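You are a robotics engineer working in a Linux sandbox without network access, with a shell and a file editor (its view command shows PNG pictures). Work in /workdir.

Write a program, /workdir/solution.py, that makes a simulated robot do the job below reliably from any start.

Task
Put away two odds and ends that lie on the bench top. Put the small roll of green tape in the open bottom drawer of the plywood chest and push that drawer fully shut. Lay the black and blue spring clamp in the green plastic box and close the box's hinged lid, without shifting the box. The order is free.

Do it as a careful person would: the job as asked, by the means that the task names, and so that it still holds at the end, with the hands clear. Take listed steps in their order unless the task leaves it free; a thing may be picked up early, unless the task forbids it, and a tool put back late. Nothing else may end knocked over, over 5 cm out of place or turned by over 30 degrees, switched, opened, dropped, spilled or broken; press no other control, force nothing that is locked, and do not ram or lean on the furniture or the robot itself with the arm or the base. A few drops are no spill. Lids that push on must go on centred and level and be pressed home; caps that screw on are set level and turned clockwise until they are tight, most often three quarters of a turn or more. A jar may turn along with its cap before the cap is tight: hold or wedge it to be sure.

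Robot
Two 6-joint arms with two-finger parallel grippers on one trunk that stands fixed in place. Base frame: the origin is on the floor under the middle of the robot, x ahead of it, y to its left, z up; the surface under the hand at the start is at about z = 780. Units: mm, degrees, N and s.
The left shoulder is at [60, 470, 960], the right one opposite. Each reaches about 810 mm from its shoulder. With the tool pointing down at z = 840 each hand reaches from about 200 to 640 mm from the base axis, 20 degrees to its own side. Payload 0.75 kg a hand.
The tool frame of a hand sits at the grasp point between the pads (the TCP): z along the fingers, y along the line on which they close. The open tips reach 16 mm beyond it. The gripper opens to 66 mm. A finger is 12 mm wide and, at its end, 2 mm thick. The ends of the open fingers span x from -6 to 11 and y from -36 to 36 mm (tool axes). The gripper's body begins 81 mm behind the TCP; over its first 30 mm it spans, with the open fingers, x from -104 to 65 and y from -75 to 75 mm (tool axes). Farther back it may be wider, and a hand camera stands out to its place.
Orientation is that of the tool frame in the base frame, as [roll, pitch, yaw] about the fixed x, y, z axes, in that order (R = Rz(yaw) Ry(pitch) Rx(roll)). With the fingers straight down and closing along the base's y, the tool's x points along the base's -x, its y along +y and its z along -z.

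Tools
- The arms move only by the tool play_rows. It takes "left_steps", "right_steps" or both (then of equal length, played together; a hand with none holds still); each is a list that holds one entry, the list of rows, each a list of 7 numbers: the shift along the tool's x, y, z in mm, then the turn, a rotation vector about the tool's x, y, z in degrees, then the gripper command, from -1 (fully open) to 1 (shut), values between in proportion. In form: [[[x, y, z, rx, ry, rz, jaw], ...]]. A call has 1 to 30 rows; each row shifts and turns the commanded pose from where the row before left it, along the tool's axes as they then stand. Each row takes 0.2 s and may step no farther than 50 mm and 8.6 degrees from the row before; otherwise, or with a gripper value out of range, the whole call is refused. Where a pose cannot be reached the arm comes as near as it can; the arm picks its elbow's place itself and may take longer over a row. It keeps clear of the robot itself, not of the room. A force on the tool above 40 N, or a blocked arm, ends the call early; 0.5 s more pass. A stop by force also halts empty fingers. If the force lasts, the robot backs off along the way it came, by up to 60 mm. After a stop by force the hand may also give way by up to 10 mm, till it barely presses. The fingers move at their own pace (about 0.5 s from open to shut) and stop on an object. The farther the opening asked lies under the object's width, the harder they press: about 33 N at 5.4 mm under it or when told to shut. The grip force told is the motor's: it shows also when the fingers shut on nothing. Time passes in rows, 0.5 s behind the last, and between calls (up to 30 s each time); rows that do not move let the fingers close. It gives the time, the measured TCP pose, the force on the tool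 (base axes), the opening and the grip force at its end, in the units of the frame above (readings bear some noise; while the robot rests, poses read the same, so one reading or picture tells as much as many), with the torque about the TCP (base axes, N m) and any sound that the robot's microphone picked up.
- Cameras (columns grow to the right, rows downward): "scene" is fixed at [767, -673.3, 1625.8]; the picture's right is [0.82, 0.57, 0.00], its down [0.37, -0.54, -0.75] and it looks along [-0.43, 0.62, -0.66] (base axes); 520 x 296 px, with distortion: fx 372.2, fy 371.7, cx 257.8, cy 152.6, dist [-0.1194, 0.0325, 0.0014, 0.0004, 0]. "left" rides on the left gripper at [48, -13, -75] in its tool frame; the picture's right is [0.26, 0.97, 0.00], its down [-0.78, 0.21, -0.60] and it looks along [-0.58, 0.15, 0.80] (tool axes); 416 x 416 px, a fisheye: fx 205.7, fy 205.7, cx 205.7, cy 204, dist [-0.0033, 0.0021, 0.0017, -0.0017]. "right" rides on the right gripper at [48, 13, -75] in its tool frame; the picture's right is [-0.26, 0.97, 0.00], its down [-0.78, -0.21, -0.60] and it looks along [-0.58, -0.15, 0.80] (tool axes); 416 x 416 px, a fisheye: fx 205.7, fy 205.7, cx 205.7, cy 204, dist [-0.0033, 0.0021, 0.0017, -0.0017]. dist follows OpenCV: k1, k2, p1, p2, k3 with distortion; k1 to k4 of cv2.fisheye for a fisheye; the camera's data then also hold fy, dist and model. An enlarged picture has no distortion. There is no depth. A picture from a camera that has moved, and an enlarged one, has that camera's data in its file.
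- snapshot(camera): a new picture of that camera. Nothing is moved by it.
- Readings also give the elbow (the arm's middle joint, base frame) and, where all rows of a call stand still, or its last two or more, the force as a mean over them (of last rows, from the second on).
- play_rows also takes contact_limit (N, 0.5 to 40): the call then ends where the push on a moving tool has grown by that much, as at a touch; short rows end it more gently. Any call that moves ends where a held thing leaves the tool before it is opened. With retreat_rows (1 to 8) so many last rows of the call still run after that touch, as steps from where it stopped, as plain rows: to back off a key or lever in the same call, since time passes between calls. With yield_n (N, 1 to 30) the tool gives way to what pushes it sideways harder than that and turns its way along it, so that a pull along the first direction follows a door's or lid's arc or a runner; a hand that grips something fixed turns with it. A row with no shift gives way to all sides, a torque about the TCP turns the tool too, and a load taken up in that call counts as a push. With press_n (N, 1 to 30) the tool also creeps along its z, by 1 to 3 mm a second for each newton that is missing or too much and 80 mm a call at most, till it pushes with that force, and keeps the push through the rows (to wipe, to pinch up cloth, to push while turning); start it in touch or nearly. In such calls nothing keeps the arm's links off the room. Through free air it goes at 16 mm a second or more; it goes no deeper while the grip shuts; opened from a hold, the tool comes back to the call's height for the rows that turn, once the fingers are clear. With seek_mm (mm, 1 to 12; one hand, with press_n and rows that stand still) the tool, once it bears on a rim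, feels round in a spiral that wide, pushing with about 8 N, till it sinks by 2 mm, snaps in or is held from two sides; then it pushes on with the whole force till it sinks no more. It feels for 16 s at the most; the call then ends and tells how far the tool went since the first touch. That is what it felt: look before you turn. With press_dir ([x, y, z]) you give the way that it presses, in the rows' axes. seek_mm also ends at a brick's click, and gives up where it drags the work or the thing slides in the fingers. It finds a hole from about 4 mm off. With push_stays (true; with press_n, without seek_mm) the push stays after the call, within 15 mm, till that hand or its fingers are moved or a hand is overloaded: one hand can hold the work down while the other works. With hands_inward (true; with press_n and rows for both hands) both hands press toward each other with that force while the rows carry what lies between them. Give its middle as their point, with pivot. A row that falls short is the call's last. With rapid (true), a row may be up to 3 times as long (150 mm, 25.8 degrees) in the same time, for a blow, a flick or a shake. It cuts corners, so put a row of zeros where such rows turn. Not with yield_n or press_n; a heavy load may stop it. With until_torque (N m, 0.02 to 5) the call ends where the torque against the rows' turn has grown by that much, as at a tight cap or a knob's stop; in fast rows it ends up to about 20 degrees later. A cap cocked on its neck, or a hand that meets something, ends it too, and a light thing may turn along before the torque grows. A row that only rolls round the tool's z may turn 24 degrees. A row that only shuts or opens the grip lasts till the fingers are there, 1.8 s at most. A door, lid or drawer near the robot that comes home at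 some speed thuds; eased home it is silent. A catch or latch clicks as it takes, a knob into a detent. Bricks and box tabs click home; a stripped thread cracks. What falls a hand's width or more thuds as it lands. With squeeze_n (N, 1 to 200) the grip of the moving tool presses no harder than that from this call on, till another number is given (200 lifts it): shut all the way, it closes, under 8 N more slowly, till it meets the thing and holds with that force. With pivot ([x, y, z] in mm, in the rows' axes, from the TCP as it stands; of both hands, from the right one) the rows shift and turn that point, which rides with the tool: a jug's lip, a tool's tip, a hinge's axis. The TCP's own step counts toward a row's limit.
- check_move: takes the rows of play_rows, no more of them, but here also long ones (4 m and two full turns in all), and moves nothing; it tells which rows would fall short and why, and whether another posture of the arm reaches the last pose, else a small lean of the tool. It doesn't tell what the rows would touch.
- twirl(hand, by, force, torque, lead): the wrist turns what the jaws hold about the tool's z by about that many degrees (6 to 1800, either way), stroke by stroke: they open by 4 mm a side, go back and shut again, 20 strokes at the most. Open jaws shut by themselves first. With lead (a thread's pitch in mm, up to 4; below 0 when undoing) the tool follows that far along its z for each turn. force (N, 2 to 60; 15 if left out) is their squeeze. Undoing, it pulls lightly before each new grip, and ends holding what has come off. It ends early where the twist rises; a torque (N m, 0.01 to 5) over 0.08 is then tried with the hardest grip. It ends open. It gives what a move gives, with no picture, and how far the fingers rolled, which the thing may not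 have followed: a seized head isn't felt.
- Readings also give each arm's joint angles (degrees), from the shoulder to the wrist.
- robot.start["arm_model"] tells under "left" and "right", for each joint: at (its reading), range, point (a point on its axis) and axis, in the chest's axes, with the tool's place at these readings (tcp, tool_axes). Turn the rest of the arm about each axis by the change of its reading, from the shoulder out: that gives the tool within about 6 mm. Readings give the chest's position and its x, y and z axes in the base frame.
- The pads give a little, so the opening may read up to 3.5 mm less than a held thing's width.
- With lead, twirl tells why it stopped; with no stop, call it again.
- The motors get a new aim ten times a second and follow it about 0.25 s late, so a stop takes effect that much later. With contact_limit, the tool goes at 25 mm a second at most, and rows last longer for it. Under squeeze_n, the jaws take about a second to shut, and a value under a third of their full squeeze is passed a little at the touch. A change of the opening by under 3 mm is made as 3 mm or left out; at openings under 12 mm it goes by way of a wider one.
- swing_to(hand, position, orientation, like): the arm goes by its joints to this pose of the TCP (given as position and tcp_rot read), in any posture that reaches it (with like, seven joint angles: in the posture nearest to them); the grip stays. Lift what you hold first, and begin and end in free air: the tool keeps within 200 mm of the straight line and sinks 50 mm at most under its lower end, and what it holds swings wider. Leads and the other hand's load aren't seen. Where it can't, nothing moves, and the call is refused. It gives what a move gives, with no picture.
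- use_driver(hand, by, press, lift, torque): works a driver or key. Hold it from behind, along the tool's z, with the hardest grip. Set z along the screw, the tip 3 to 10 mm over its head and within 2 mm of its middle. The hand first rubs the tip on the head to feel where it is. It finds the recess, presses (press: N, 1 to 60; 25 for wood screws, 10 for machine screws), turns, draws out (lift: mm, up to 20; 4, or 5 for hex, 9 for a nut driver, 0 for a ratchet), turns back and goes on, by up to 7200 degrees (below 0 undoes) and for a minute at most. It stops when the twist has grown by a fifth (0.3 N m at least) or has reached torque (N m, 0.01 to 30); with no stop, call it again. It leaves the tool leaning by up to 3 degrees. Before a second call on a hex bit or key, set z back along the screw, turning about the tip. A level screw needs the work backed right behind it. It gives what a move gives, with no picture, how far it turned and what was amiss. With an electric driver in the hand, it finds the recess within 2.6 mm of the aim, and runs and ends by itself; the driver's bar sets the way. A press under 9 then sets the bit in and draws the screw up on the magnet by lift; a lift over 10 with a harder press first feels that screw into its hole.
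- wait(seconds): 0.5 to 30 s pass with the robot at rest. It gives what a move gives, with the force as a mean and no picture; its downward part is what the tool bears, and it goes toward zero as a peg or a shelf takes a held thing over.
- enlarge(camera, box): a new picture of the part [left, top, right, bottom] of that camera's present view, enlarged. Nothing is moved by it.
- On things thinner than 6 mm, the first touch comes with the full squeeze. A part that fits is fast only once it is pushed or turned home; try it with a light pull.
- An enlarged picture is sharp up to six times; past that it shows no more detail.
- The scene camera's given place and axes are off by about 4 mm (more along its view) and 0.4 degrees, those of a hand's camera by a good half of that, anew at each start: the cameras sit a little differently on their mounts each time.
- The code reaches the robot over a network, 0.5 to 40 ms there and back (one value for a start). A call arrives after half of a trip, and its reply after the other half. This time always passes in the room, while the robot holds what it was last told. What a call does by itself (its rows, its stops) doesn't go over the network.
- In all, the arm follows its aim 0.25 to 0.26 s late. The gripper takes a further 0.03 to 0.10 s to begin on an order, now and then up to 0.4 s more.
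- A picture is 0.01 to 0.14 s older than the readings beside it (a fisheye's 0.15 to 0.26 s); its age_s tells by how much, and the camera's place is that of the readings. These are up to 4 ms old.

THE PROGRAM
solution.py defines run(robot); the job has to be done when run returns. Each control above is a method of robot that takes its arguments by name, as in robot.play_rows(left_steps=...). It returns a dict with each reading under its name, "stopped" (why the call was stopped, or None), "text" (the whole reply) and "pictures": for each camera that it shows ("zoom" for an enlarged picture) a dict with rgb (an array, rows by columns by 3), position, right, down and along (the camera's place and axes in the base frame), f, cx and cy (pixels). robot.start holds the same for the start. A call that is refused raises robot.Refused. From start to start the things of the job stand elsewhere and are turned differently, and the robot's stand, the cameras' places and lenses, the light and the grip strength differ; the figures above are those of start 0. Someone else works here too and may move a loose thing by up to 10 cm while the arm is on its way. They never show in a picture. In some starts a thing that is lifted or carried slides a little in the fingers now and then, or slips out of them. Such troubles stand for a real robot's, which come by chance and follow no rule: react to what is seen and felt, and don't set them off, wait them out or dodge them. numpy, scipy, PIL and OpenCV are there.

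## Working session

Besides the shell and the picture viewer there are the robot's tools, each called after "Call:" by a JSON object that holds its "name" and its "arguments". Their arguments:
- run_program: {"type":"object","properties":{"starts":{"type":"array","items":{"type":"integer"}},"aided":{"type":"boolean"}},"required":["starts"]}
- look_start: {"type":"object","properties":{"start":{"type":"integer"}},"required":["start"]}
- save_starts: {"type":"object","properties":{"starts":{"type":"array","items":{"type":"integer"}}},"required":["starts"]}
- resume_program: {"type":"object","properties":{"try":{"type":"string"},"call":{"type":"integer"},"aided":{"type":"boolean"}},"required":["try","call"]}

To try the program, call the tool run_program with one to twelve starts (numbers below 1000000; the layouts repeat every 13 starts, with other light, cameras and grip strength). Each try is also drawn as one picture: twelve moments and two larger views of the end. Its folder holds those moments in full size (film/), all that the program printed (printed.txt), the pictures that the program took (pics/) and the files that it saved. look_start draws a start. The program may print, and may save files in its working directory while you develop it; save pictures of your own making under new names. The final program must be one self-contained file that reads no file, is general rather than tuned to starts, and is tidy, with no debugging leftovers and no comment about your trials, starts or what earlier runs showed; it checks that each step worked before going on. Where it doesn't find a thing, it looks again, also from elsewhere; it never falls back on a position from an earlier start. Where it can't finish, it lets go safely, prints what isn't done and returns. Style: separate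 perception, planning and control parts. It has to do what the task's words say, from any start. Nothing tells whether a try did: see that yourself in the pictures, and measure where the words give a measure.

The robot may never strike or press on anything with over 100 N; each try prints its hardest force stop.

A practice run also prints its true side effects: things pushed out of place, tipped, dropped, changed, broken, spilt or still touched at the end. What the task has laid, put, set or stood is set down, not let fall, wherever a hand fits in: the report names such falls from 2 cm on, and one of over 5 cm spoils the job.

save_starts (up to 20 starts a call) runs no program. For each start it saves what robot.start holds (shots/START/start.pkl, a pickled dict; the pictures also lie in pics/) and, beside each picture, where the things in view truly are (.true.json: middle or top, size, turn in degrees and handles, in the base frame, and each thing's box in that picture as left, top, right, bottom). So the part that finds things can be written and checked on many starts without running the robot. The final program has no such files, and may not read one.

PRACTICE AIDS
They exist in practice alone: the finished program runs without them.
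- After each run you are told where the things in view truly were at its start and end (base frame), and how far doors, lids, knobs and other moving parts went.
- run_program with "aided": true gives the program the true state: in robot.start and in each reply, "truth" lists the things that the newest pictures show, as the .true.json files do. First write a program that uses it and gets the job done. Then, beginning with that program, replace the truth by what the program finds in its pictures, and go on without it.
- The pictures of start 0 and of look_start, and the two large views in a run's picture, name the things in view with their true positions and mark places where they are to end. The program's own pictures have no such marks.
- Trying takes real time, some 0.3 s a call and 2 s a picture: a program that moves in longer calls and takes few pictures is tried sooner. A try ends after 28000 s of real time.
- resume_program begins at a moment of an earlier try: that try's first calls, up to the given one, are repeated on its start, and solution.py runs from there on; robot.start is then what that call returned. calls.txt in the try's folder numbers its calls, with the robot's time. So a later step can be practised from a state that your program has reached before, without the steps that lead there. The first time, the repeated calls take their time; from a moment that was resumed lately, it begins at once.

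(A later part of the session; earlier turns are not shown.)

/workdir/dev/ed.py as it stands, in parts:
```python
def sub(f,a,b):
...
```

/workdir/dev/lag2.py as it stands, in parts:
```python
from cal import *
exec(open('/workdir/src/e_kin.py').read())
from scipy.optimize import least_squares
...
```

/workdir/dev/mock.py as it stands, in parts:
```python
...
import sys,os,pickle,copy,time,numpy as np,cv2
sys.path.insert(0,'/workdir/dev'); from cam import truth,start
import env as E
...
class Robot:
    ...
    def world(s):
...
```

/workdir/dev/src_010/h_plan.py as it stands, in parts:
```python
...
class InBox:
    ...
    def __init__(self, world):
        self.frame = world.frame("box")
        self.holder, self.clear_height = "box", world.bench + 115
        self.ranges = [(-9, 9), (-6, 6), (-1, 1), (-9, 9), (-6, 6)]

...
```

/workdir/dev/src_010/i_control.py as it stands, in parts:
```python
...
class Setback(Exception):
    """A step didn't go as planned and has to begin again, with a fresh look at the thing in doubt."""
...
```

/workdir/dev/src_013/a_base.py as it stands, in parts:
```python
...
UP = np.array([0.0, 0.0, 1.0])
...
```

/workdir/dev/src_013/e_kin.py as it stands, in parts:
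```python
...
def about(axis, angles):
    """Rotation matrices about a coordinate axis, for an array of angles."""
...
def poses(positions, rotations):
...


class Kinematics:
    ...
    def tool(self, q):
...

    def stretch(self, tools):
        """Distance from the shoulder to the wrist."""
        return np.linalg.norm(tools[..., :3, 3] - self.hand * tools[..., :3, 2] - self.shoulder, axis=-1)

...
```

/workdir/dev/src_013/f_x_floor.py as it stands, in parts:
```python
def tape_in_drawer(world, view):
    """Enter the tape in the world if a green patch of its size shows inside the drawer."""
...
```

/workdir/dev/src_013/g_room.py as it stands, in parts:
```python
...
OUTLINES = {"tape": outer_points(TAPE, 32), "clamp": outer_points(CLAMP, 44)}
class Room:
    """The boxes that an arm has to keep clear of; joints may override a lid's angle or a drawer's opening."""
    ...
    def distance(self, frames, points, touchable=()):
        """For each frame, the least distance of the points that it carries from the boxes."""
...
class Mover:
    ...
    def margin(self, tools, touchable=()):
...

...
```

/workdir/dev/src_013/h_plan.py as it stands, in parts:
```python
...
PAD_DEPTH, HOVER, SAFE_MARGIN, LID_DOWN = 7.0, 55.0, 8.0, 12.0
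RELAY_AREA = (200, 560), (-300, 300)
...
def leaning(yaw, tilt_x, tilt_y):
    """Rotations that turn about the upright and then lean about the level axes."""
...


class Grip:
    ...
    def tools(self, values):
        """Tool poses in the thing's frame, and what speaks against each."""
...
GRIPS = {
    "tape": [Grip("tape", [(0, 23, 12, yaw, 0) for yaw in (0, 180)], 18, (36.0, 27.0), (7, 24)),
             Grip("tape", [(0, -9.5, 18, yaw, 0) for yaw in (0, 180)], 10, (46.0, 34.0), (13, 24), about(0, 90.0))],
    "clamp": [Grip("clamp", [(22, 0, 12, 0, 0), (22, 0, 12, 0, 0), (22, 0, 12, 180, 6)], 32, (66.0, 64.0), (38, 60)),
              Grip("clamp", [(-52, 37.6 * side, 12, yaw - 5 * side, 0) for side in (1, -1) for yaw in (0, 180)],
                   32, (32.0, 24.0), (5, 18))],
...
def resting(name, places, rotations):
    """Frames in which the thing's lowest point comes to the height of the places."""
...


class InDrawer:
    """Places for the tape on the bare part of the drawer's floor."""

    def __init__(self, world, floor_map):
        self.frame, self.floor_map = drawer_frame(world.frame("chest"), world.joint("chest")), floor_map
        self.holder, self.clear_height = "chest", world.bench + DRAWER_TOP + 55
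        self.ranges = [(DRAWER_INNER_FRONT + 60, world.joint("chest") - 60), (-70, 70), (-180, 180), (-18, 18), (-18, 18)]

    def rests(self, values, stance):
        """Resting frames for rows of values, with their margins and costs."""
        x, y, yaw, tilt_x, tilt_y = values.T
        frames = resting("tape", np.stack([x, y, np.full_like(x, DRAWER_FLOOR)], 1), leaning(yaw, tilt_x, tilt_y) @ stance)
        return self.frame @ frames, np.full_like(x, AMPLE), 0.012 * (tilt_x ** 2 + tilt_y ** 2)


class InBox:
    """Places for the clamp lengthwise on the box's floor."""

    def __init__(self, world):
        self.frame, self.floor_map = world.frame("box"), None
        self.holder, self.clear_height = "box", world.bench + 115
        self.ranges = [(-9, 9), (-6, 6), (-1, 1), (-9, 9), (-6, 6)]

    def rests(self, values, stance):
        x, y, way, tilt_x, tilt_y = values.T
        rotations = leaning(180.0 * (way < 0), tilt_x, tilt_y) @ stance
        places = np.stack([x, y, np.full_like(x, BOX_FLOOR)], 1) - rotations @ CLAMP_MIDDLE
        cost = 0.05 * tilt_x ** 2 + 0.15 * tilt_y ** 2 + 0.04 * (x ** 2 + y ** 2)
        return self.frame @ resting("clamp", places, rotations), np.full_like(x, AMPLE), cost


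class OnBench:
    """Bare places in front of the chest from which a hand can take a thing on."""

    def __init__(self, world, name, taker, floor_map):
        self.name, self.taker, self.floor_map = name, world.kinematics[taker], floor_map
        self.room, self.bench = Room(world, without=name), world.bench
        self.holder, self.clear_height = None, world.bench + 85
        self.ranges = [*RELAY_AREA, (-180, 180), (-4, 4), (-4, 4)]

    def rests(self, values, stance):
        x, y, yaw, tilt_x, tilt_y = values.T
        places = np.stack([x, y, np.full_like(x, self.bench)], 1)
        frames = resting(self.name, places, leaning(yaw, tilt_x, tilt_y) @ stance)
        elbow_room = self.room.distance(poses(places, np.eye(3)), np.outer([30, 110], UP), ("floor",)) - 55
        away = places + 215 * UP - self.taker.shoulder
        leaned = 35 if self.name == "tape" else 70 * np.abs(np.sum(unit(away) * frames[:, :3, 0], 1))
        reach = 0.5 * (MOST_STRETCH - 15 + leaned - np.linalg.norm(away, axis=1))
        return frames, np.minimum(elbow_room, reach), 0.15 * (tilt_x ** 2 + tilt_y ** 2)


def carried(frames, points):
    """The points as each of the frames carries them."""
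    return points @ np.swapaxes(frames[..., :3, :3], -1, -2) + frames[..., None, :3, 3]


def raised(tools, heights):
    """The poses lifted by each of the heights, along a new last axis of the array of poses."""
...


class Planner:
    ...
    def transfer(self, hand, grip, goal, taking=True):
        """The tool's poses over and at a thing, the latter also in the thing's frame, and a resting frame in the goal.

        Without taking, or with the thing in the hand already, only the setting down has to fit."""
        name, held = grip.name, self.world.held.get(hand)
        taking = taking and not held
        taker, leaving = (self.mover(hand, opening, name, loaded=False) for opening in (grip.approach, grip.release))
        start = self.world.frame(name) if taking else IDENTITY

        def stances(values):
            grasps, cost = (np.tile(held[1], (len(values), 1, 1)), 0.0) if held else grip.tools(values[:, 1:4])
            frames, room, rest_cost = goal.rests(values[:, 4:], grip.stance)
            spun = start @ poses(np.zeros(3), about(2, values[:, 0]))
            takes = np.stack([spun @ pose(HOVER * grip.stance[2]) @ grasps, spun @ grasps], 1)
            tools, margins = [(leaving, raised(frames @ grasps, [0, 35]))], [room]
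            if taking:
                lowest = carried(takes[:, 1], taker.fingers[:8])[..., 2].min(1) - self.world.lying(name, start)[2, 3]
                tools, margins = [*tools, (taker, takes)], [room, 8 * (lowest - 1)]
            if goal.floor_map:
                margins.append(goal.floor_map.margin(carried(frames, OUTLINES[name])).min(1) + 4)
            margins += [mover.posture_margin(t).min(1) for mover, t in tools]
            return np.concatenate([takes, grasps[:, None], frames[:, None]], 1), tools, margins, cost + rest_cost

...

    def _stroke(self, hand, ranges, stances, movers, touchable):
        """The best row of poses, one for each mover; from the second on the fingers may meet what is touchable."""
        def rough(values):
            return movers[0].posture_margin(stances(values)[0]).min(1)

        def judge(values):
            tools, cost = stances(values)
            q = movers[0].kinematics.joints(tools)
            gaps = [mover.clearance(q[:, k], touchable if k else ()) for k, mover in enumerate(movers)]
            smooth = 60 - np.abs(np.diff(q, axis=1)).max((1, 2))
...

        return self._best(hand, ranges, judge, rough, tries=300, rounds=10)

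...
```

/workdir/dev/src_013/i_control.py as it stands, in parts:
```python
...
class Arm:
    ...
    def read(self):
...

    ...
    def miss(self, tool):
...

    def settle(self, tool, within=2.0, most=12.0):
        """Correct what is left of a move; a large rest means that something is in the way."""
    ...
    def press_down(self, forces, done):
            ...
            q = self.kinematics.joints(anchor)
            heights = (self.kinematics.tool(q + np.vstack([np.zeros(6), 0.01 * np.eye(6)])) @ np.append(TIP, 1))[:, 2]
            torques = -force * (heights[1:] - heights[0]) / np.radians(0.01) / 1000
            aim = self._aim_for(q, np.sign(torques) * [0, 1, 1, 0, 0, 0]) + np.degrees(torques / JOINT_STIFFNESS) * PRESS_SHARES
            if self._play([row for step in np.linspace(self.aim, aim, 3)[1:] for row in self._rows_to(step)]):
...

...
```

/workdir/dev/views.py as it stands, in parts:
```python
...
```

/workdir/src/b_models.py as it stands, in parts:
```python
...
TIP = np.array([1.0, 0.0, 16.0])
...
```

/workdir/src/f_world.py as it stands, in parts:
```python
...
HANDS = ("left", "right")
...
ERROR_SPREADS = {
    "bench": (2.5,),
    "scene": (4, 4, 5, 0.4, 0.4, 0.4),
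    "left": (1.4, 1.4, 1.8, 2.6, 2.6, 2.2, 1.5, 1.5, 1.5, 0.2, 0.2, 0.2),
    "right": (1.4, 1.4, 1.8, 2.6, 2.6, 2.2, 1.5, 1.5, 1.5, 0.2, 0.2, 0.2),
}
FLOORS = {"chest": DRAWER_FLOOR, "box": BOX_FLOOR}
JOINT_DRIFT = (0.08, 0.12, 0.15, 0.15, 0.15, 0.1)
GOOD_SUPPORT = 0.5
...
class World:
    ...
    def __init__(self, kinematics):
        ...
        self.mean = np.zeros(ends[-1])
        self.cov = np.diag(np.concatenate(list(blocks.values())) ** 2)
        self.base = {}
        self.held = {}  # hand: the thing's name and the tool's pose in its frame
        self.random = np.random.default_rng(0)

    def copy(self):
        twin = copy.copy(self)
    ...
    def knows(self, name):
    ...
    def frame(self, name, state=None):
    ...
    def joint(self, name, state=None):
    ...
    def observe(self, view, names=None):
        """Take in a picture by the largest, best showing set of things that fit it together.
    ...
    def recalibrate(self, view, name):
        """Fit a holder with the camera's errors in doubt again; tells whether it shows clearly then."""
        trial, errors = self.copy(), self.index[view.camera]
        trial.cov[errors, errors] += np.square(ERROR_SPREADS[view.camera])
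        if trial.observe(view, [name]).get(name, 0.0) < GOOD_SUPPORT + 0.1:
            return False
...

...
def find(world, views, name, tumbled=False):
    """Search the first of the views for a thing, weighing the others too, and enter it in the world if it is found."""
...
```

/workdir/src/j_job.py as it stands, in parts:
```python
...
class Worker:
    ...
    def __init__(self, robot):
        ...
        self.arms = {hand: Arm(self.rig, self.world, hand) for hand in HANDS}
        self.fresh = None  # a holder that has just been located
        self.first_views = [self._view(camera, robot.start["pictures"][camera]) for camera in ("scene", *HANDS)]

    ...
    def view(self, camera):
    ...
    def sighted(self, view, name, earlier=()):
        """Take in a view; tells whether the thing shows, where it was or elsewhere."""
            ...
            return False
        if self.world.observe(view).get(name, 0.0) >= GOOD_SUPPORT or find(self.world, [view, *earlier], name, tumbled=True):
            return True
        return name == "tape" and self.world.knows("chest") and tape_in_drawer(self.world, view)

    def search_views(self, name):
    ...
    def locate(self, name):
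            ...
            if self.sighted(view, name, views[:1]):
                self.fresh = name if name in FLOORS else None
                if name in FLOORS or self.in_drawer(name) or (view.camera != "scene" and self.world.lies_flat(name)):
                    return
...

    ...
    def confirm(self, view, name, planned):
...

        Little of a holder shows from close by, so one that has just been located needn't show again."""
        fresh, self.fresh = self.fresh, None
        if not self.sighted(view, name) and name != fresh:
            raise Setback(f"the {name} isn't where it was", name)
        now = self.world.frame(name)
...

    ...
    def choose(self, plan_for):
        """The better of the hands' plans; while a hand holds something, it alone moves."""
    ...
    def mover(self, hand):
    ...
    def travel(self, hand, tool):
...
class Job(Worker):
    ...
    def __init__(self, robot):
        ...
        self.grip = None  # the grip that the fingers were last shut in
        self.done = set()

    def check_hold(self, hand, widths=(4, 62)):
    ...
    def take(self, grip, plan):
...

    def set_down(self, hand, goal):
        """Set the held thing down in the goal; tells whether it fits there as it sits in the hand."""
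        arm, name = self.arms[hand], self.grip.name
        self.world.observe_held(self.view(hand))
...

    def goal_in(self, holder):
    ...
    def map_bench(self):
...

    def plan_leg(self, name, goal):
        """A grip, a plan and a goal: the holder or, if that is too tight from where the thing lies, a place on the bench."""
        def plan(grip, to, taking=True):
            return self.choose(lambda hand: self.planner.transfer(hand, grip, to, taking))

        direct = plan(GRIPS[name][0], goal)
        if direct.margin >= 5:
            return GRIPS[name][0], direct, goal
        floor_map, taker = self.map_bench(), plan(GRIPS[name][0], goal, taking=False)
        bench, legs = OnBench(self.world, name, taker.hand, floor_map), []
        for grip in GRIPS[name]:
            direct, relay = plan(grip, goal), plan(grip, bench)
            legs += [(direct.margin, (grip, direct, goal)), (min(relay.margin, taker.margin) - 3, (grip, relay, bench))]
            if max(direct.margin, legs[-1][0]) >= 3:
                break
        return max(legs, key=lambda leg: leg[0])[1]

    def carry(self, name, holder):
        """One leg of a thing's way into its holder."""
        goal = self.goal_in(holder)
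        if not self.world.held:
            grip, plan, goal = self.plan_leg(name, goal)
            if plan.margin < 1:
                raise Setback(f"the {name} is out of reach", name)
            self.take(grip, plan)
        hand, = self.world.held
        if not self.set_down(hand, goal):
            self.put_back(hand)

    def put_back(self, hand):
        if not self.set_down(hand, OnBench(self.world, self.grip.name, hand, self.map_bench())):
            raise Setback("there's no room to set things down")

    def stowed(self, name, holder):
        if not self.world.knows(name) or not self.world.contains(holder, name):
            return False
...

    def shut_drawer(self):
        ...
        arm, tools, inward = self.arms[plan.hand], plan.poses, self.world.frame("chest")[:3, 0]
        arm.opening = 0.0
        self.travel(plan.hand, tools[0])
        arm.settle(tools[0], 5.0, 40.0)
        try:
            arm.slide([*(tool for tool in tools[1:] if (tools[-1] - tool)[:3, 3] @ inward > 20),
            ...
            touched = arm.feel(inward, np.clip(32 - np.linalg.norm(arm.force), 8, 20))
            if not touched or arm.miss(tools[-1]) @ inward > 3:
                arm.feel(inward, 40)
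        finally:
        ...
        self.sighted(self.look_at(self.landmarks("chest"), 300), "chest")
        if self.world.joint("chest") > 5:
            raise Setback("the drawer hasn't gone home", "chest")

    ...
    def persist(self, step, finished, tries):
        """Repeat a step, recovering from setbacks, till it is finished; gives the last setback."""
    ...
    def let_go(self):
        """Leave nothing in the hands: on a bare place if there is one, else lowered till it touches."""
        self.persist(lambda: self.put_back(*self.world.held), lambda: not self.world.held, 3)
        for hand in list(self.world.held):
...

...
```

```bash
cd /workdir && grep -E "plan transfer|TAKE|SET_DOWN|SETBACK|held v" runs/014_start27/log.txt | cut -c1-150 | sed -n 1,75p; cat dev/t8.py
```

```text
[2 6s]  plan transfer left margin 10 merit -5 at [629.  98. 844.] tilt 33 ('InDrawer', 0, (True,)) 
[2 6s] TAKE
[4 16s] SETBACK the tape has been moved
[4 16s]  plan transfer left margin 12 merit 1 at [631.  98. 844.] tilt 34 ('InDrawer', 0, (True,)) 
[4 16s] TAKE
[11 34s] SET_DOWN left
[12 34s]  held v7 True [3.  0.3 0.8] [0.2 0.3 0. ]
[12 34s]  plan transfer left margin 11 merit -0 at [633. 100. 845.] tilt 33 ('InDrawer', 0, ()) 
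[15 43s]  held v8 True [ 0.2 -0.1  0.4] [ 0.  -0.2 -0. ]
[31 90s]  plan transfer left margin 5 merit -20 at [383. -89. 809.] tilt 36 ('InBox', 0, (True,)) 
[31 90s]  plan transfer right margin 5 merit -35 at [ 375. -108.  815.] tilt 31 ('InBox', 0, (True,)) 
[33 103s]  plan transfer left margin 5 merit -20 at [384. -90. 809.] tilt 35 ('InBox', 0, (False,)) 
[33 103s]  plan transfer right margin 13 merit 11 at [ 354. -154.  808.] tilt 3 ('InBox', 0, (False,)) 
[33 103s]  plan transfer left margin 5 merit -20 at [384. -90. 809.] tilt 35 ('InBox', 0, (True,)) 
[33 103s]  plan transfer right margin 4 merit -36 at [ 375. -108.  816.] tilt 32 ('InBox', 0, (True,)) 
[33 103s]  plan transfer left margin 10 merit -2 at [390.  33. 807.] tilt 16 ('OnBench', 0, (True,)) 
[33 103s]  plan transfer right margin 2 merit -43 at [419.  77. 805.] tilt 32 ('OnBench', 0, (True,)) 
[33 103s] TAKE
[41 132s] SET_DOWN left
[42 132s]  held v14 True [-0.3  0.2 -0.4] [ 0.7 -0.2  0.5]
[42 132s]  plan transfer left margin 10 merit 1 at [390.  34. 806.] tilt 14 ('OnBench', 0, ()) 
[44 140s]  held v15 True [-0.2  0.  -0.5] [-0.1  0.2 -0.3]
[50 150s]  plan transfer left margin -2 merit -54 at [ 363. -140.  820.] tilt 39 ('InBox', 0, (True,)) 
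[50 150s]  plan transfer right margin 2 merit -24 at [ 353. -157.  810.] tilt 5 ('InBox', 0, (True,)) 
[52 163s]  plan transfer left margin 5 merit -21 at [384. -92. 809.] tilt 35 ('InBox', 0, (False,)) 
[52 163s]  plan transfer right margin 13 merit 11 at [ 354. -157.  809.] tilt 3 ('InBox', 0, (False,)) 
[52 163s]  plan transfer left margin -2 merit -55 at [ 363. -140.  820.] tilt 39 ('InBox', 0, (True,)) 
[52 163s]  plan transfer right margin 3 merit -23 at [ 353. -157.  811.] tilt 5 ('InBox', 0, (True,)) 
[52 163s]  plan transfer left margin 11 merit 4 at [299.  78. 806.] tilt 24 ('OnBench', 0, (True,)) 
[52 163s]  plan transfer right margin -1 merit -39 at [293.  75. 803.] tilt 5 ('OnBench', 0, (True,)) 
[52 163s] TAKE
[61 196s] SET_DOWN left
[62 196s]  held v20 True [ 0.7  1.2 -0.5] [0.1 0.4 0.4]
[62 196s]  plan transfer left margin 10 merit 6 at [303.  78. 800.] tilt 21 ('OnBench', 0, ()) 
[64 201s]  held v21 True [-0.2  0.2  0.4] [-0.2 -0.3  0.1]
[69 210s]  plan transfer left margin -2 merit -53 at [ 363. -139.  821.] tilt 39 ('InBox', 0, (True,)) 
[69 210s]  plan transfer right margin -6 merit -50 at [ 377. -100.  810.] tilt 11 ('InBox', 0, (True,)) 
[71 223s]  plan transfer left margin 5 merit -20 at [383. -90. 809.] tilt 35 ('InBox', 0, (False,)) 
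[71 223s]  plan transfer right margin 13 merit 11 at [ 353. -155.  809.] tilt 3 ('InBox', 0, (False,)) 
[71 223s]  plan transfer left margin -1 merit -52 at [ 363. -139.  821.] tilt 39 ('InBox', 0, (True,)) 
[71 223s]  plan transfer right margin -6 merit -50 at [ 376. -100.  810.] tilt 11 ('InBox', 0, (True,)) 
[71 223s]  plan transfer left margin 10 merit 3 at [386.  37. 803.] tilt 21 ('OnBench', 0, (True,)) 
[71 223s]  plan transfer right margin -6 merit -50 at [418.  22. 805.] tilt 12 ('OnBench', 0, (True,)) 
[71 223s] TAKE
[79 255s] SET_DOWN left
[80 255s]  held v26 True [ 0.8 -0.2 -0.9] [-0.2  0.3 -0.1]
[80 255s]  plan transfer left margin 11 merit 5 at [386.  37. 802.] tilt 21 ('OnBench', 0, ()) 
[82 260s]  held v27 True [ 0.2 -0.  -0.4] [ 0.  -0.2 -0. ]
[88 270s]  plan transfer left margin -2 merit -53 at [ 363. -139.  821.] tilt 39 ('InBox', 0, (True,)) 
[88 270s]  plan transfer right margin -1 merit -34 at [ 354. -157.  808.] tilt 6 ('InBox', 0, (True,)) 
[90 283s]  plan transfer left margin 5 merit -20 at [383. -90. 809.] tilt 35 ('InBox', 0, (False,)) 
[90 283s]  plan transfer right margin 13 merit 11 at [ 353. -155.  809.] tilt 3 ('InBox', 0, (False,)) 
[90 283s]  plan transfer left margin -2 merit -53 at [ 363. -139.  821.] tilt 39 ('InBox', 0, (True,)) 
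[90 283s]  plan transfer right margin -1 merit -32 at [ 354. -157.  809.] tilt 6 ('InBox', 0, (True,)) 
[90 283s]  plan transfer left margin 11 merit -1 at [308.  76. 805.] tilt 20 ('OnBench', 0, (True,)) 
[90 283s]  plan transfer right margin -0 merit -37 at [304.  76. 802.] tilt 7 ('OnBench', 0, (True,)) 
[90 283s] TAKE
[98 316s] SET_DOWN left
[99 316s]  held v32 True [0.5 0.7 0.2] [-0.1 -0.1  0.4]
[99 316s]  plan transfer left margin 11 merit 2 at [307.  77. 805.] tilt 20 ('OnBench', 0, ()) 
[101 322s]  held v33 True [-0.6  0.5  0.4] [ 0.1 -0.7  0.1]
[107 334s]  plan transfer left margin -2 merit -54 at [ 363. -139.  821.] tilt 39 ('InBox', 0, (True,)) 
[107 334s]  plan transfer right margin -5 merit -49 at [ 376. -102.  808.] tilt 4 ('InBox', 0, (True,)) 
[109 348s]  plan transfer left margin 5 merit -21 at [384. -90. 810.] tilt 35 ('InBox', 0, (False,)) 
[109 348s]  plan transfer right margin 13 merit 11 at [ 354. -155.  809.] tilt 3 ('InBox', 0, (False,)) 
[109 348s]  plan transfer left margin -2 merit -54 at [ 363. -139.  821.] tilt 39 ('InBox', 0, (True,)) 
[109 348s]  plan transfer right margin -5 merit -48 at [ 376. -102.  808.] tilt 4 ('InBox', 0, (True,)) 
[109 348s]  plan transfer left margin 11 merit 0 at [391.  35. 803.] tilt 20 ('OnBench', 0, (True,)) 
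[109 348s]  plan transfer right margin -5 merit -50 at [397.  19. 803.] tilt 5 ('OnBench', 0, (True,)) 
[109 348s] TAKE
[117 382s] SET_DOWN left
[118 382s]  held v38 True [-0.4  1.  -0.7] [0.  1.4 0.9]
[118 382s]  plan transfer left margin 11 merit 2 at [392.  33. 808.] tilt 23 ('OnBench', 0, ()) 
[120 388s]  held v39 True [ 0.4 -0.3 -0.2] [-0.   0.2 -0. ]
[126 398s]  plan transfer left margin -2 merit -54 at [ 364. -139.  821.] tilt 39 ('InBox', 0, (True,)) 
from views import *
D,K=load_run('010_start10'); ims=[]
def rep(w,tag,t):
    F=w.frame('clamp'); print(tag,F[:3,3].round(),'yaw %.0f'%yaw_of(F[:3,0]),'normal',F[:3,2]*100,'arms',apply(F,[(-8,22.5,12),(-8,-22.5,12)]).round().tolist(),'flat',w.lies_flat('clamp'),'%.1fs'%(time.time()-t))
for n in (10,11,12,13,14):
    w,v=restore(D,K,n); w.forget('clamp'); w.observe(v); t=time.time()
    if find(w,[v],'clamp',tumbled=True): rep(w,f'v{n}',t)
    else: print(n,'none')
    if n!=11: ims.append(draw(w,v,.9))
w,v=restore(D,K,10); w.forget('clamp'); w.observe(v); find(w,[v],'clamp',tumbled=True)
_,v2=restore(D,K,13); print(w.observe(v2)); rep(w,'10+13',time.time())
P=Planner(w)
for g in GRIPS['clamp']:
    for h in HANDS:
        t=time.time(); p=P.transfer(h,g,InBox(w)); print(h,round(p.margin),round(p.merit),p.poses[1][:3,3].round(),'%.1fs'%(time.time()-t))
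tile(ims,4)
```

```bash
cd /workdir && for r in runs/013_* runs/014_*; do echo -n "${r#runs/} "; grep -A14 SHUT_DRAWER $r/log.txt | grep -E "feel| T$" | sed -E 's/^\[[0-9]+ [0-9]+s\] +//; s/ +/ /g; s/miss \[[^]]*\]//; s/w[0-9.]+ //' | tr '\n' '|'; grep -B3 -A20 SHUT_DRAWER $r/log.txt | grep -oE "ch\([^)]*\)" | sed -n '1p;$p' | tr '\n' ' '; echo; done | cut -c1-260
```

```text
013_start13 l to [726. 214. 957.]  F [-22. 10. 4.] d533 T|feel 8 True at [739. 210. 958.8] F [-1.5 -1.1 0.6]|ch(756,107,777,1d,j259.8) ch(753,105,777,0d,j-0.9) 
013_start14 l to [724. 210. 961.]  F [-22. 9. 4.] d526 T|feel 8 True at [737.1 209.4 962.5] F [-2.2 -0.1 1.6]|ch(752,102,779,0d,j260.8) ch(752,101,778,0d,j0.0) 
013_start15 l to [778. 304. 960.]  F [-23. 5. 4.] d543 T|feel 8 True at [788.5 305. 962. ] F [ 4.5 -2.5 0. ]|ch(806,197,779,-0d,j260.1) ch(805,198,779,0d,j1.5) 
013_start16 r to [ 723. -267. 966.]  F [-20. -4. 3.] d511 T|feel 11 True at [ 736.2 -266.2 969.8] F [5.5 1.2 1.7]|ch(747,-150,782,0d,j259.7) ch(748,-151,781,-0d,j-1.7) 
013_start17 l to [723. 246. 957.]  F [-17. 7. 2.] d517 T|feel 13 True at [737.4 244.9 961.3] F [-1.3 -0.7 -0.9]|ch(750,139,777,-0d,j261.4) ch(750,139,778,-1d,j0.0) 
013_start18 l to [720. 308. 964.]  F [-21. 6. 3.] d502 T|feel 10 True at [732.7 308.6 966.2] F [-4. -1.3 0.5]|ch(748,207,782,0d,j260.9) ch(749,211,782,0d,j0.0) 
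013_start19 l to [734. 210. 962.]  F [-20. 7. 4.] d531 T|feel 11 True at [744. 209.8 965.1] F [-1.8 -1.6 0.8]|ch(761,101,781,-0d,j261.9) ch(756,100,782,-0d,j-1.9) 
013_start20 l to [726. 249. 961.]  F [-21. 9. 3.] d517 T|feel 9 True at [741.4 246.3 961.4] F [ 0.1 -2.5 0.6]|ch(753,142,778,-1d,j260.6) ch(754,148,778,-0d,j0.0) 
013_start21 l to [731. 203. 958.]  F [-20. 10. 3.] d538 T|feel 10 True at [745.7 199.4 960.2] F [ 2.2 -2.1 1.8]|ch(759,102,778,0d,j261.5) ch(759,101,778,0d,j0.0) 
013_start22 l to [722. 199. 958.]  F [-20. 9. 4.] d541 T|feel 9 True at [735.7 199.4 959. ] F [ 0.4 -1.4 0.3]|ch(749,94,775,-0d,j259.0) ch(749,92,774,-0d,j0.0) 
013_start23 l to [729. 258. 961.]  F [-21. 8. 4.] d514 T|feel 9 True at [741.6 259.2 962.2] F [-4.4 0.8 0.7]|ch(757,152,779,0d,j261.4) ch(755,151,779,-0d,j-0.7) 
013_start25 l to [771. 312. 959.]  F [-22. 6. 4.] d542 T|feel 9 True at [784.4 311.1 962.4] F [ 1.6 -0.3 -1.4]|ch(800,207,778,0d,j261.2) ch(801,204,777,1d,j-0.1) 
014_start24 l to [719. 254. 961.]  F [-16. 7. 3.] d514 T|feel 14 True at [727.2 251.4 960.5] F [-2.4 1.1 1.3]|feel 40 True at [727.1 252. 959.7] F [-7.3 2. 0.4]|ch(747,150,780,0d,j265.5) ch(746,150,779,0d,j2.2) 
014_start26 l to [724. 208. 961.]  F [-21. 10. 3.] d529 T|feel 9 True at [739.4 206.3 964.8] F [ 4.1 -3.6 -0.3]|ch(752,100,779,-0d,j260.5) ch(753,105,780,0d,j0.8) 
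014_start27 l to [723. 205. 961.]  F [-21. 10. 4.] d526 T|feel 8 True at [735.8 204.6 962.9] F [ 2.4 -2.7 -0.4]|ch(751,97,779,-0d,j260.1) ch(750,97,779,-0d,j-0.8) 
014_start28 l to [771. 304. 961.]  F [-21. 4. 3.] d541 T|feel 10 True at [786.1 301.1 961.6] F [-5.5 0.6 0.2]|ch(798,198,779,-0d,j259.5) ch(799,199,780,-0d,j0.4) 
014_start29 r to [ 724. -152. 965.]  F [-18. -10. 4.] d566 T|feel 11 True at [ 734.6 -149.7 965.7] F [11. 8. -0.9]|ch(752,-160,781,-1d,j259.9) ch(752,-159,783,-1d,j1.7) 
014_start30 l to [729. 251. 963.]  F [-18. 7. 4.] d515 T|feel 12 True at [740.1 249.1 966.8] F [ 0.4 -2.2 1.3]|ch(756,143,781,-0d,j262.6) ch(756,143,780,-0d,j2.8) 
014_start31 l to [717. 296. 963.]  F [-18. 6. 4.] d505 T|feel 12 True at [730.3 293.9 963.7] F [-4. 0.6 0.4]|ch(745,192,779,0d,j263.8) ch(748,197,780,1d,j1.3) 
014_start32 l to [726. 204. 960.]  F [-17. 7. 2.] d532 T|feel 14 True at [742.8 203.1 963.4] F [ 0.8 -2.1 0.3]|ch(755,98,779,0d,j258.3) ch(756,101,779,0d,j0.7) 
014_start33 l to [729. 248. 960.]  F [-21. 7. 4.] d514 T|feel 9 True at [744.9 247.9 960.7] F [-7.7 1.1 0.9]|ch(757,148,781,-0d,j261.8) ch(757,147,781,-0d,j-0.0) 
014_start34 l to [735. 192. 961.]  F [-9. 4. 4.] d541 T|feel 20 True at [743.4 191.8 963.7] F [ 0.7 -0.8 0.6]|feel 40 True at [742.9 189.3 961.5] F [ 6.3 -4.4 0.8]|ch(763,88,779,0d,j263.7) ch(760,93,779,1d,j0.7) 
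014_start36 l to [726. 261. 959.]  F [-21. 7. 4.] d512 T|feel 9 True at [739.7 261.7 959.9] F [ 6.8 -3.4 0.6]|ch(754,154,779,-0d,j261.6) ch(753,154,779,-0d,j0.2) 
014_start38 l to [773. 305. 959.]  F [-22. 5. 4.] d540 T|feel 9 True at [784.1 308. 961.9] F [ 5. -2.9 0.2]|ch(799,200,777,-1d,j261.8) ch(799,200,777,-1d,j0.1) 
```

```bash
cd /workdir/dev && cat > /tmp/e1.py <<'EOF'
import sys; sys.path.insert(0,'/workdir/dev')
from ed import sub
# --- prior of the hands' errors
sub('f_world.py','''    "left": (1.4, 1.4, 1.8, 2.6, 2.6, 2.2, 1.5, 1.5, 1.5, 0.2, 0.2, 0.2),
    "right": (1.4, 1.4, 1.8, 2.6, 2.6, 2.2, 1.5, 1.5, 1.5, 0.2, 0.2, 0.2),
}
''','''    **dict.fromkeys(HANDS, (1.2, 1.2, 1.5, 2.4, 2.2, 2.8, 1.7, 1.7, 1.7, 0.2, 0.2, 0.2)),  # six joints, then the camera
}
# Together, the joints' offsets may turn a working hand by degrees, but they move its TCP by only some millimetres.
WORKING_POSTURE, TCP_SPREAD = np.array([0.0, 10.0, 80.0, 0.0, 90.0, 0.0]), 5.0
''')
sub('f_world.py','''        self.cov = np.diag(np.concatenate(list(blocks.values())) ** 2)
''','''        self.cov = np.diag(np.concatenate(list(blocks.values())) ** 2)
        for hand in HANDS:
            joints, slopes = np.ix_(*2 * [self.index[hand][:6]]), kinematics[hand].slopes(WORKING_POSTURE) / TCP_SPREAD
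            self.cov[joints] = np.linalg.inv(np.linalg.inv(self.cov[joints]) + slopes @ slopes.T)
        self.first_cov = self.cov.copy()
''')
sub('f_world.py','''        trial, errors = self.copy(), self.index[view.camera]
        trial.cov[errors, errors] += np.square(ERROR_SPREADS[view.camera])
''','''        trial, errors = self.copy(), np.ix_(*2 * [self.index[view.camera]])
        trial.cov[errors] += self.first_cov[errors]
''')
sub('e_kin.py','''    def stretch(self, tools):''','''    def slopes(self, q, point=(0, 0, 0)):
        """How a point of the tool moves with each joint, in mm a degree."""
        places = (self.tool(q + np.vstack([np.zeros(6), 0.01 * np.eye(6)])) @ np.append(point, 1))[:, :3]
        return (places[1:] - places[0]) / 0.01

    def stretch(self, tools):''')
sub('i_control.py','''            heights = (self.kinematics.tool(q + np.vstack([np.zeros(6), 0.01 * np.eye(6)])) @ np.append(TIP, 1))[:, 2]
            torques = -force * (heights[1:] - heights[0]) / np.radians(0.01) / 1000
''','''            torques = -force * self.kinematics.slopes(q, TIP)[:, 2] / np.radians(1000)
''')
# --- recalibration and fresh holders
sub('j_job.py','''        self.fresh = None  # a holder that has just been located
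''','''        self.fresh = None  # a holder that has just been located, and the camera that saw it
''')
sub('j_job.py','''        if self.world.observe(view).get(name, 0.0) >= GOOD_SUPPORT or find(self.world, [view, *earlier], name, tumbled=True):
            return True
        return name == "tape" and self.world.knows("chest") and tape_in_drawer(self.world, view)
''','''        world = self.world
        return (world.observe(view).get(name, 0.0) >= GOOD_SUPPORT
                or (name in FLOORS and world.knows(name) and world.recalibrate(view, name))
                or find(world, [view, *earlier], name, tumbled=True)
                or (name == "tape" and world.knows("chest") and tape_in_drawer(world, view)))
''')
sub('j_job.py','''                self.fresh = name if name in FLOORS else None
''','''                self.fresh = (name, view.camera) if name in FLOORS else None
''')
sub('j_job.py','''        Little of a holder shows from close by, so one that has just been located needn't show again."""
        fresh, self.fresh = self.fresh, None
        if not self.sighted(view, name) and name != fresh:
''','''        Little of a holder shows from close by, so one that the same camera has just located needn't show again."""
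        fresh, self.fresh = self.fresh, None
        if not self.sighted(view, name) and (name, view.camera) != fresh:
''')
# --- goals
sub('h_plan.py','''class InDrawer:
    """Places for the tape on the bare part of the drawer's floor."""
''','''class Goal:
    """Places to set a thing down, by ranges of values; rests gives their frames, margins and costs."""

    holder = floor_map = onward = None


class InDrawer(Goal):
    """Places for the tape on the bare part of the drawer's floor."""
''')
sub('h_plan.py','''        """Resting frames for rows of values, with their margins and costs."""
''','')
sub('h_plan.py','class InBox:','class InBox(Goal):')
sub('h_plan.py','''        self.frame, self.floor_map = world.frame("box"), None
''','''        self.frame = world.frame("box")
''')
a=open('/workdir/src/h_plan.py').read(); i=a.index('class OnBench:'); j=a.index('def carried')
a=a[:i]+'''class OnBench(Goal):
    """Bare places in front of the chest; onward is a plan whose hand and grasp are to take the thing on from there."""

    def __init__(self, world, name, floor_map, onward=None):
        self.name, self.floor_map, self.onward = name, floor_map, onward
        self.room, self.bench, self.clear_height = Room(world, without=name), world.bench, world.bench + 85
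        self.ranges = [*RELAY_AREA, (-180, 180), (-4, 4), (-4, 4), GRIPS[name][0].ranges[0]]

    def _places(self, values):
        return np.column_stack([values[:, :2], np.full(len(values), self.bench)])

    def rests(self, values, stance):
        places, (yaw, tilt_x, tilt_y) = self._places(values), values.T[2:5]
        elbow_room = self.room.distance(poses(places, np.eye(3)), np.outer([30, 110], UP), ("floor",)) - 45
        return resting(self.name, places, leaning(yaw, tilt_x, tilt_y) @ stance), elbow_room, 0.15 * (tilt_x ** 2 + tilt_y ** 2)

    def retakes(self, values):
        """The onward hand's poses at and over the thing."""
        return raised(poses(self._places(values), about(2, values[:, 2] + values[:, 5])) @ self.onward.poses[2], [0, HOVER])


'''+a[j:]
open('/workdir/src/h_plan.py','w').write(a)
sub('h_plan.py','''        Without taking, or with the thing in the hand already, only the setting down has to fit."""
        name, held = grip.name, self.world.held.get(hand)
        taking = taking and not held
        taker, leaving = (self.mover(hand, opening, name, loaded=False) for opening in (grip.approach, grip.release))
''','''        Without taking, or with the thing in the hand already, only the setting down has to fit."""
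        name, held = grip.name, taking and self.world.held.get(hand)
        taking = taking and not held
        taker, leaving = (self.mover(hand, opening, name, loaded=False) for opening in (grip.approach, grip.release))
        retaker = goal.onward and self.mover(goal.onward.hand, GRIPS[name][0].approach, name, loaded=False)
''')
sub('h_plan.py','''            if goal.floor_map:
                margins.append(goal.floor_map.margin(carried(frames, OUTLINES[name])).min(1) + 4)
''','''            if goal.onward:
                tools.append((retaker, goal.retakes(values[:, 4:])))
            if goal.floor_map:
                margins.append(goal.floor_map.margin(carried(frames, OUTLINES[name])).min(1) + 4)
''')
sub('h_plan.py','''    def _stroke(self,''','''    def onward(self, name, goal):
        """The plan of the hand and grasp that would suit the goal best, wherever the thing lay."""
        return max((self.transfer(hand, GRIPS[name][0], goal, taking=False) for hand in HANDS), key=lambda plan: plan.merit)

    def _stroke(self,''')
a=open('/workdir/src/j_job.py').read(); i=a.index('    def plan_leg'); j=a.index('    def stowed')
a=a[:i]+'''    def plan_leg(self, name, goal):
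        """A grip, a plan and a goal: the holder or, if that is too tight from where the thing lies, a place on the bench."""
        def plan(grip, to):
            return self.choose(lambda hand: self.planner.transfer(hand, grip, to))

        direct = plan(GRIPS[name][0], goal)
        if direct.margin >= max(5 - 2 * self.detours[name], 1):
            return GRIPS[name][0], direct, goal
        self.detours[name] += 1
        bench, legs = OnBench(self.world, name, self.map_bench(), self.planner.onward(name, goal)), []
        for grip in GRIPS[name]:
            direct, relay = plan(grip, goal), plan(grip, bench)
            legs += [(direct.margin, (grip, direct, goal)), (relay.margin - 2, (grip, relay, bench))]
            if max(direct.margin, relay.margin - 2) >= 3:
                break
        return max(legs, key=lambda leg: leg[0])[1]

    def carry(self, name, holder):
        """One leg of a thing's way into its holder; what doesn't fit in as it is held goes back onto the bench."""
        goal = leg_goal = self.goal_in(holder)
        if not self.world.held:
            grip, plan, leg_goal = self.plan_leg(name, goal)
            if plan.margin < 1:
                raise Setback(f"the {name} is out of reach", name)
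            self.take(grip, plan)
        if not self.set_down(leg_goal):
            self.put_back(self.planner.onward(name, goal))

    def put_back(self, onward=None):
        bench = self.map_bench()
        if not (onward and self.set_down(OnBench(self.world, self.grip.name, bench, onward))
                or self.set_down(OnBench(self.world, self.grip.name, bench))):
            raise Setback("there's no room to set things down")

'''+a[j:]
open('/workdir/src/j_job.py','w').write(a)
sub('j_job.py','''    def set_down(self, hand, goal):
        """Set the held thing down in the goal; tells whether it fits there as it sits in the hand."""
        arm, name''','''    def set_down(self, goal):
        """Set the held thing down in the goal; tells whether it fits there as it sits in the hand."""
        hand, = self.world.held
        arm, name''')
sub('j_job.py','self.persist(lambda: self.put_back(*self.world.held), lambda','self.persist(self.put_back, lambda')
sub('j_job.py','''        self.done = set()
''','''        self.detours = collections.Counter()
        self.done = set()
''')
# --- drawer
sub('j_job.py','''        arm.opening = 0.0
        self.travel(plan.hand, tools[0])
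        arm.settle(tools[0], 5.0, 40.0)
''','''        arm.opening, ajar = 0.0, self.world.joint("chest") < 30
        self.travel(plan.hand, tools[0])
        arm.settle(tools[0], 5.0, 40.0)
''')
sub('j_job.py','''            if not touched or arm.miss(tools[-1]) @ inward > 3:
''','''            if ajar or not touched or arm.miss(tools[-1]) @ inward > 8:
''')
sub('j_job.py','''        if self.world.joint("chest") > 5:''','''        if self.world.joint("chest") > 4.5:''')
EOF
python /tmp/e1.py && cat mock.py
```

```text
"""Kinematic mock with flat-shaded rendering of the models: smoke test of solution.py's logic. usage: mock.py start [fault]"""
import sys,os,pickle,copy,time,numpy as np,cv2
sys.path.insert(0,'/workdir/dev'); from cam import truth,start
import env as E
from env import pose,apply,inverse,turn,Rotation,HANDS,unit,shifted,UP
COL={'green':(60,150,70),'cream':(220,210,170),'blue':(60,90,200),'dark':(40,40,42),'wood':(190,130,60),'panel':(190,195,205),None:(140,133,122)}
class Robot:
    class Refused(Exception): pass
    def __init__(s,i,faults):
        st=start(i); s.K={h:E.Kinematics(st,h) for h in HANDS}; s.faults=faults; s.rng=np.random.default_rng(i+int(os.environ.get('SEED',0))*100)
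        s.T={n:list(v) for n,v in E.true_frames(truth(i)).items()}; s.r={k:v for k,v in st.items() if k!='pictures'}
        s.q={h:s.K[h].joints(E.rpose(st,h)) for h in HANDS}; s.w={h:66. for h in HANDS}; s.cmd={}; s.held=None; s.pics=st['pictures']; s.worst={}; s.clicked=False
        s.mount={h:inverse(E.rpose(st,h))@pose(st['pictures'][h]['position'],np.array([st['pictures'][h][k] for k in('right','down','along')]).T) for h in HANDS}
        for h in HANDS: s.hold(h)
        s.start=dict(s.r,pictures={c:s.pic(c) for c in('scene',*HANDS)})
    def sag(s,h,q): return E.Arm._sag_and_band(type('A',(),{'kinematics':s.K[h]}),q)
    def hold(s,h): s.cmd[h]=s.K[h].tool(s.q[h]-s.sag(h,s.q[h])[0])
    def pic(s,c,box=None):
        p={k:v for k,v in s.pics[c].items() if k!='rgb'}; H,W=s.pics[c]['rgb'].shape[:2]
        if c!='scene': F=s.K[c].tool(s.q[c])@s.mount[c]; p.update(position=F[:3,3],right=F[:3,0],down=F[:3,1],along=F[:3,2])
        if box is not None:
            k=416/max(box[2]-box[0],box[3]-box[1]); W,H=int((box[2]-box[0])*k),int((box[3]-box[1])*k); p.pop('dist'); p.pop('model'); p.pop('fy')
            p.update(f=p['f']*k,cx=(p['cx']-box[0])*k,cy=(p['cy']-box[1])*k)
        v=E.View(c,dict(p,rgb=np.zeros((H,W,3))),{h:(s.q[h],s.w[h]) for h in HANDS}); px=np.stack(np.meshgrid(np.arange(W),np.arange(H)),-1).reshape(-1,2); rays=v.rays(px)
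        parts=E.World(s.K).robot_parts(v,np.eye(4))
        for n,(F,j) in s.T.items():
            if n in s.faults.get('hide',()): continue
            if n=='chest':
                Dr=E.drawer_frame(F,j); parts+=[(E.DRAWER[0],Dr)]+[(E.block(*b,'wood'),Dr) for b in(((13,26),(-130,130),(15,190)),((13,300),(-130,130),(15,26)),((13,300),(-130,-117),(15,190)),((13,300),(117,130),(15,190)))]+[(c_,F) for c_ in E.CARCASS]
            elif n=='box': parts+=[(E.LID,E.lid_frame(F,j)),(E.Solid(np.vstack([E.ring(100,64,19,0),E.ring(102,66,21,4)]),'green'),F)]; 
            else: parts+=E.placed_parts(n,F,j)
        d=np.full(len(rays),np.inf); im=np.tile(np.array(COL[None],float),(len(rays),1))
        F=s.T['box'][0]; t=E.BOX.hit(apply(inverse(F),v.eye),rays@F[:3,:3]); im[t<np.inf]=COL['green']; d[t<np.inf]=t[t<np.inf]+200
        for so,F in parts:
            C=apply(F,so.corners); m=C.mean(0); R=np.linalg.norm(C-m,axis=1).max(); D=np.linalg.norm(m-v.eye)
            i=np.flatnonzero(rays@unit(m-v.eye)>np.sqrt(1-(R/D)**2)) if D>R else np.arange(len(rays))
            t=so.hit(apply(inverse(F),v.eye),rays[i]@F[:3,:3]); k=t<d[i]; d[i[k]]=t[k]; im[i[k]]=COL[so.colour]
        p['rgb']=np.clip(cv2.GaussianBlur(im.reshape(H,W,3),(0,0),.7)+s.rng.normal(0,2,(H,W,3)),0,255).astype(np.uint8); return p
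    def reply(s,stopped=None,text='',**k):
        for h in HANDS:
            T=s.K[h].tool(s.q[h]); s.r.update({h+'_position':T[:3,3],h+'_tcp_rot':Rotation.from_matrix(T[:3,:3]).as_euler('xyz',degrees=True),h+'_grip_width':s.w[h]})
        return dict(s.r,stopped=stopped,text=text,**k)
    def snapshot(s,camera): return s.reply(pictures={camera:s.pic(camera)})
    def enlarge(s,camera,box): return s.reply(pictures={'zoom':s.pic(camera,box)})
    def world(s):
        w=E.World(s.K)
        for n,(F,j) in s.T.items(): w.put(n,F,j)
        return w
    def drop(s):
        n=s.held[1]; s.T[n][0]=s.world().lying(n,s.T[n][0]); s.held=None
    def play_rows(s,left_steps=None,right_steps=None,contact_limit=None):
        h='left' if left_steps else 'right'; text=''
        for row in (left_steps or right_steps)[0]:
            assert np.linalg.norm(row[:3])<=50 and np.linalg.norm(row[3:6])<=8.6 and abs(row[6])<=1
            s.r['time']+=.2; s.cmd[h]=s.cmd[h]@pose(row[:3],turn(row[3:6])); c=s.K[h].joints(s.cmd[h]); sag,band=s.sag(h,c+s.sag(h,c)[0]); s.q[h]=np.clip(s.q[h],c+sag-band,c+sag+band)
            T=s.K[h].tool(s.q[h]); want=(1-row[6])*33; tip=apply(T,E.TIP)
            if s.held and s.held[0]==h:
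                s.T[s.held[1]][0]=T@s.held[2]
                if want>0: s.drop(); s.w[h]=want
                elif s.rng.random()<s.faults.get('slip',0): s.drop(); s.w[h]=0; s.hold(h); return s.reply('the held thing left the tool')
            else:
                if want==0 and s.w[h]>0:
                    for n,wd,pt in(('tape',13.3,None),('clamp',53,(22,0,12))):
                        l=apply(inverse(s.T[n][0]),tip)
                        if (abs(np.hypot(*l[:2])-23)<10 if n=='tape' else np.linalg.norm((l-pt)[:2])<16) and l[2]<16 and n not in s.faults.get('stuck',()): s.held=(h,n,inverse(T)@s.T[n][0]); want=wd
                s.w[h]=want
                for n in('tape','clamp','box'):
                    if s.faults.get('move')==n and np.linalg.norm(tip-s.T[n][0][:3,3])<220: s.faults.pop('move'); s.T[n][0]=shifted(s.T[n][0],s.faults.get('by',(-40,-30,0)))
            if s.w[h]==0:
                F,j=s.T['chest']; l=apply(inverse(F),tip)
                if abs(l[1])<130 and 15<l[2]<203 and -j<l[0]<-j+25:
                    new=max(-l[0],s.faults.get('jam',0)); 
                    if s.world().contains('chest','tape'): s.T['tape'][0]=shifted(s.T['tape'][0],(j-new)*F[:3,0])
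                    s.T['chest'][1]=new
                    if -l[0]<new-1: s.q[h]=s.K[h].joints(shifted(T,(-l[0]-new)*F[:3,0])); s.hold(h); return s.reply('contact')
                F,j=s.T['box']; l=apply(inverse(E.lid_frame(F,j)),tip)
                if abs(l[0])<100 and -140<l[1]<-60 and 10<l[2]<27:
                    j-=np.degrees((27-l[2])/116); s.T['box'][1]=j if j>60 else 2.6 if j>0 or s.faults.get('noclick') else 0
                    if s.T['box'][1]==0 and not s.clicked: s.clicked=True; text='heard: click'
                    if j<0: s.q[h]=s.K[h].joints(shifted(T,(27-l[2])*UP))
            if contact_limit and tip[2]<785: s.hold(h); return s.reply('contact')
            w=s.world(); R=E.Room(w,without=s.held[1] if s.held else None); g=float(E.Mover(s.K[h],R,s.w[h],None).clearance(s.q[h],('floor','item','lid','face') ))
            if g<s.worst.get('gap',(99,))[0]: s.worst['gap']=(round(g),h,round(s.r['time']))
        return s.reply(text=text)
if __name__=='__main__':
    os.makedirs(f'/tmp/mock{os.getpid()}',exist_ok=True); os.chdir(f'/tmp/mock{os.getpid()}')
    for i in map(int,sys.argv[1].split(',')):
        ns={}; exec(compile(open('/workdir/solution.py').read(),'solution.py','exec'),ns); r=Robot(i,eval(sys.argv[2]) if sys.argv[2:] else {}); t=time.time(); ns['run'](r); w=r.world()
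        print(i,'tape in',w.contains('chest','tape'),'drawer %.0f'%r.T['chest'][1],'clamp in',w.contains('box','clamp'),'lid %.0f'%r.T['box'][1],r.worst,'%.0fs'%(time.time()-t),os.getcwd())
```

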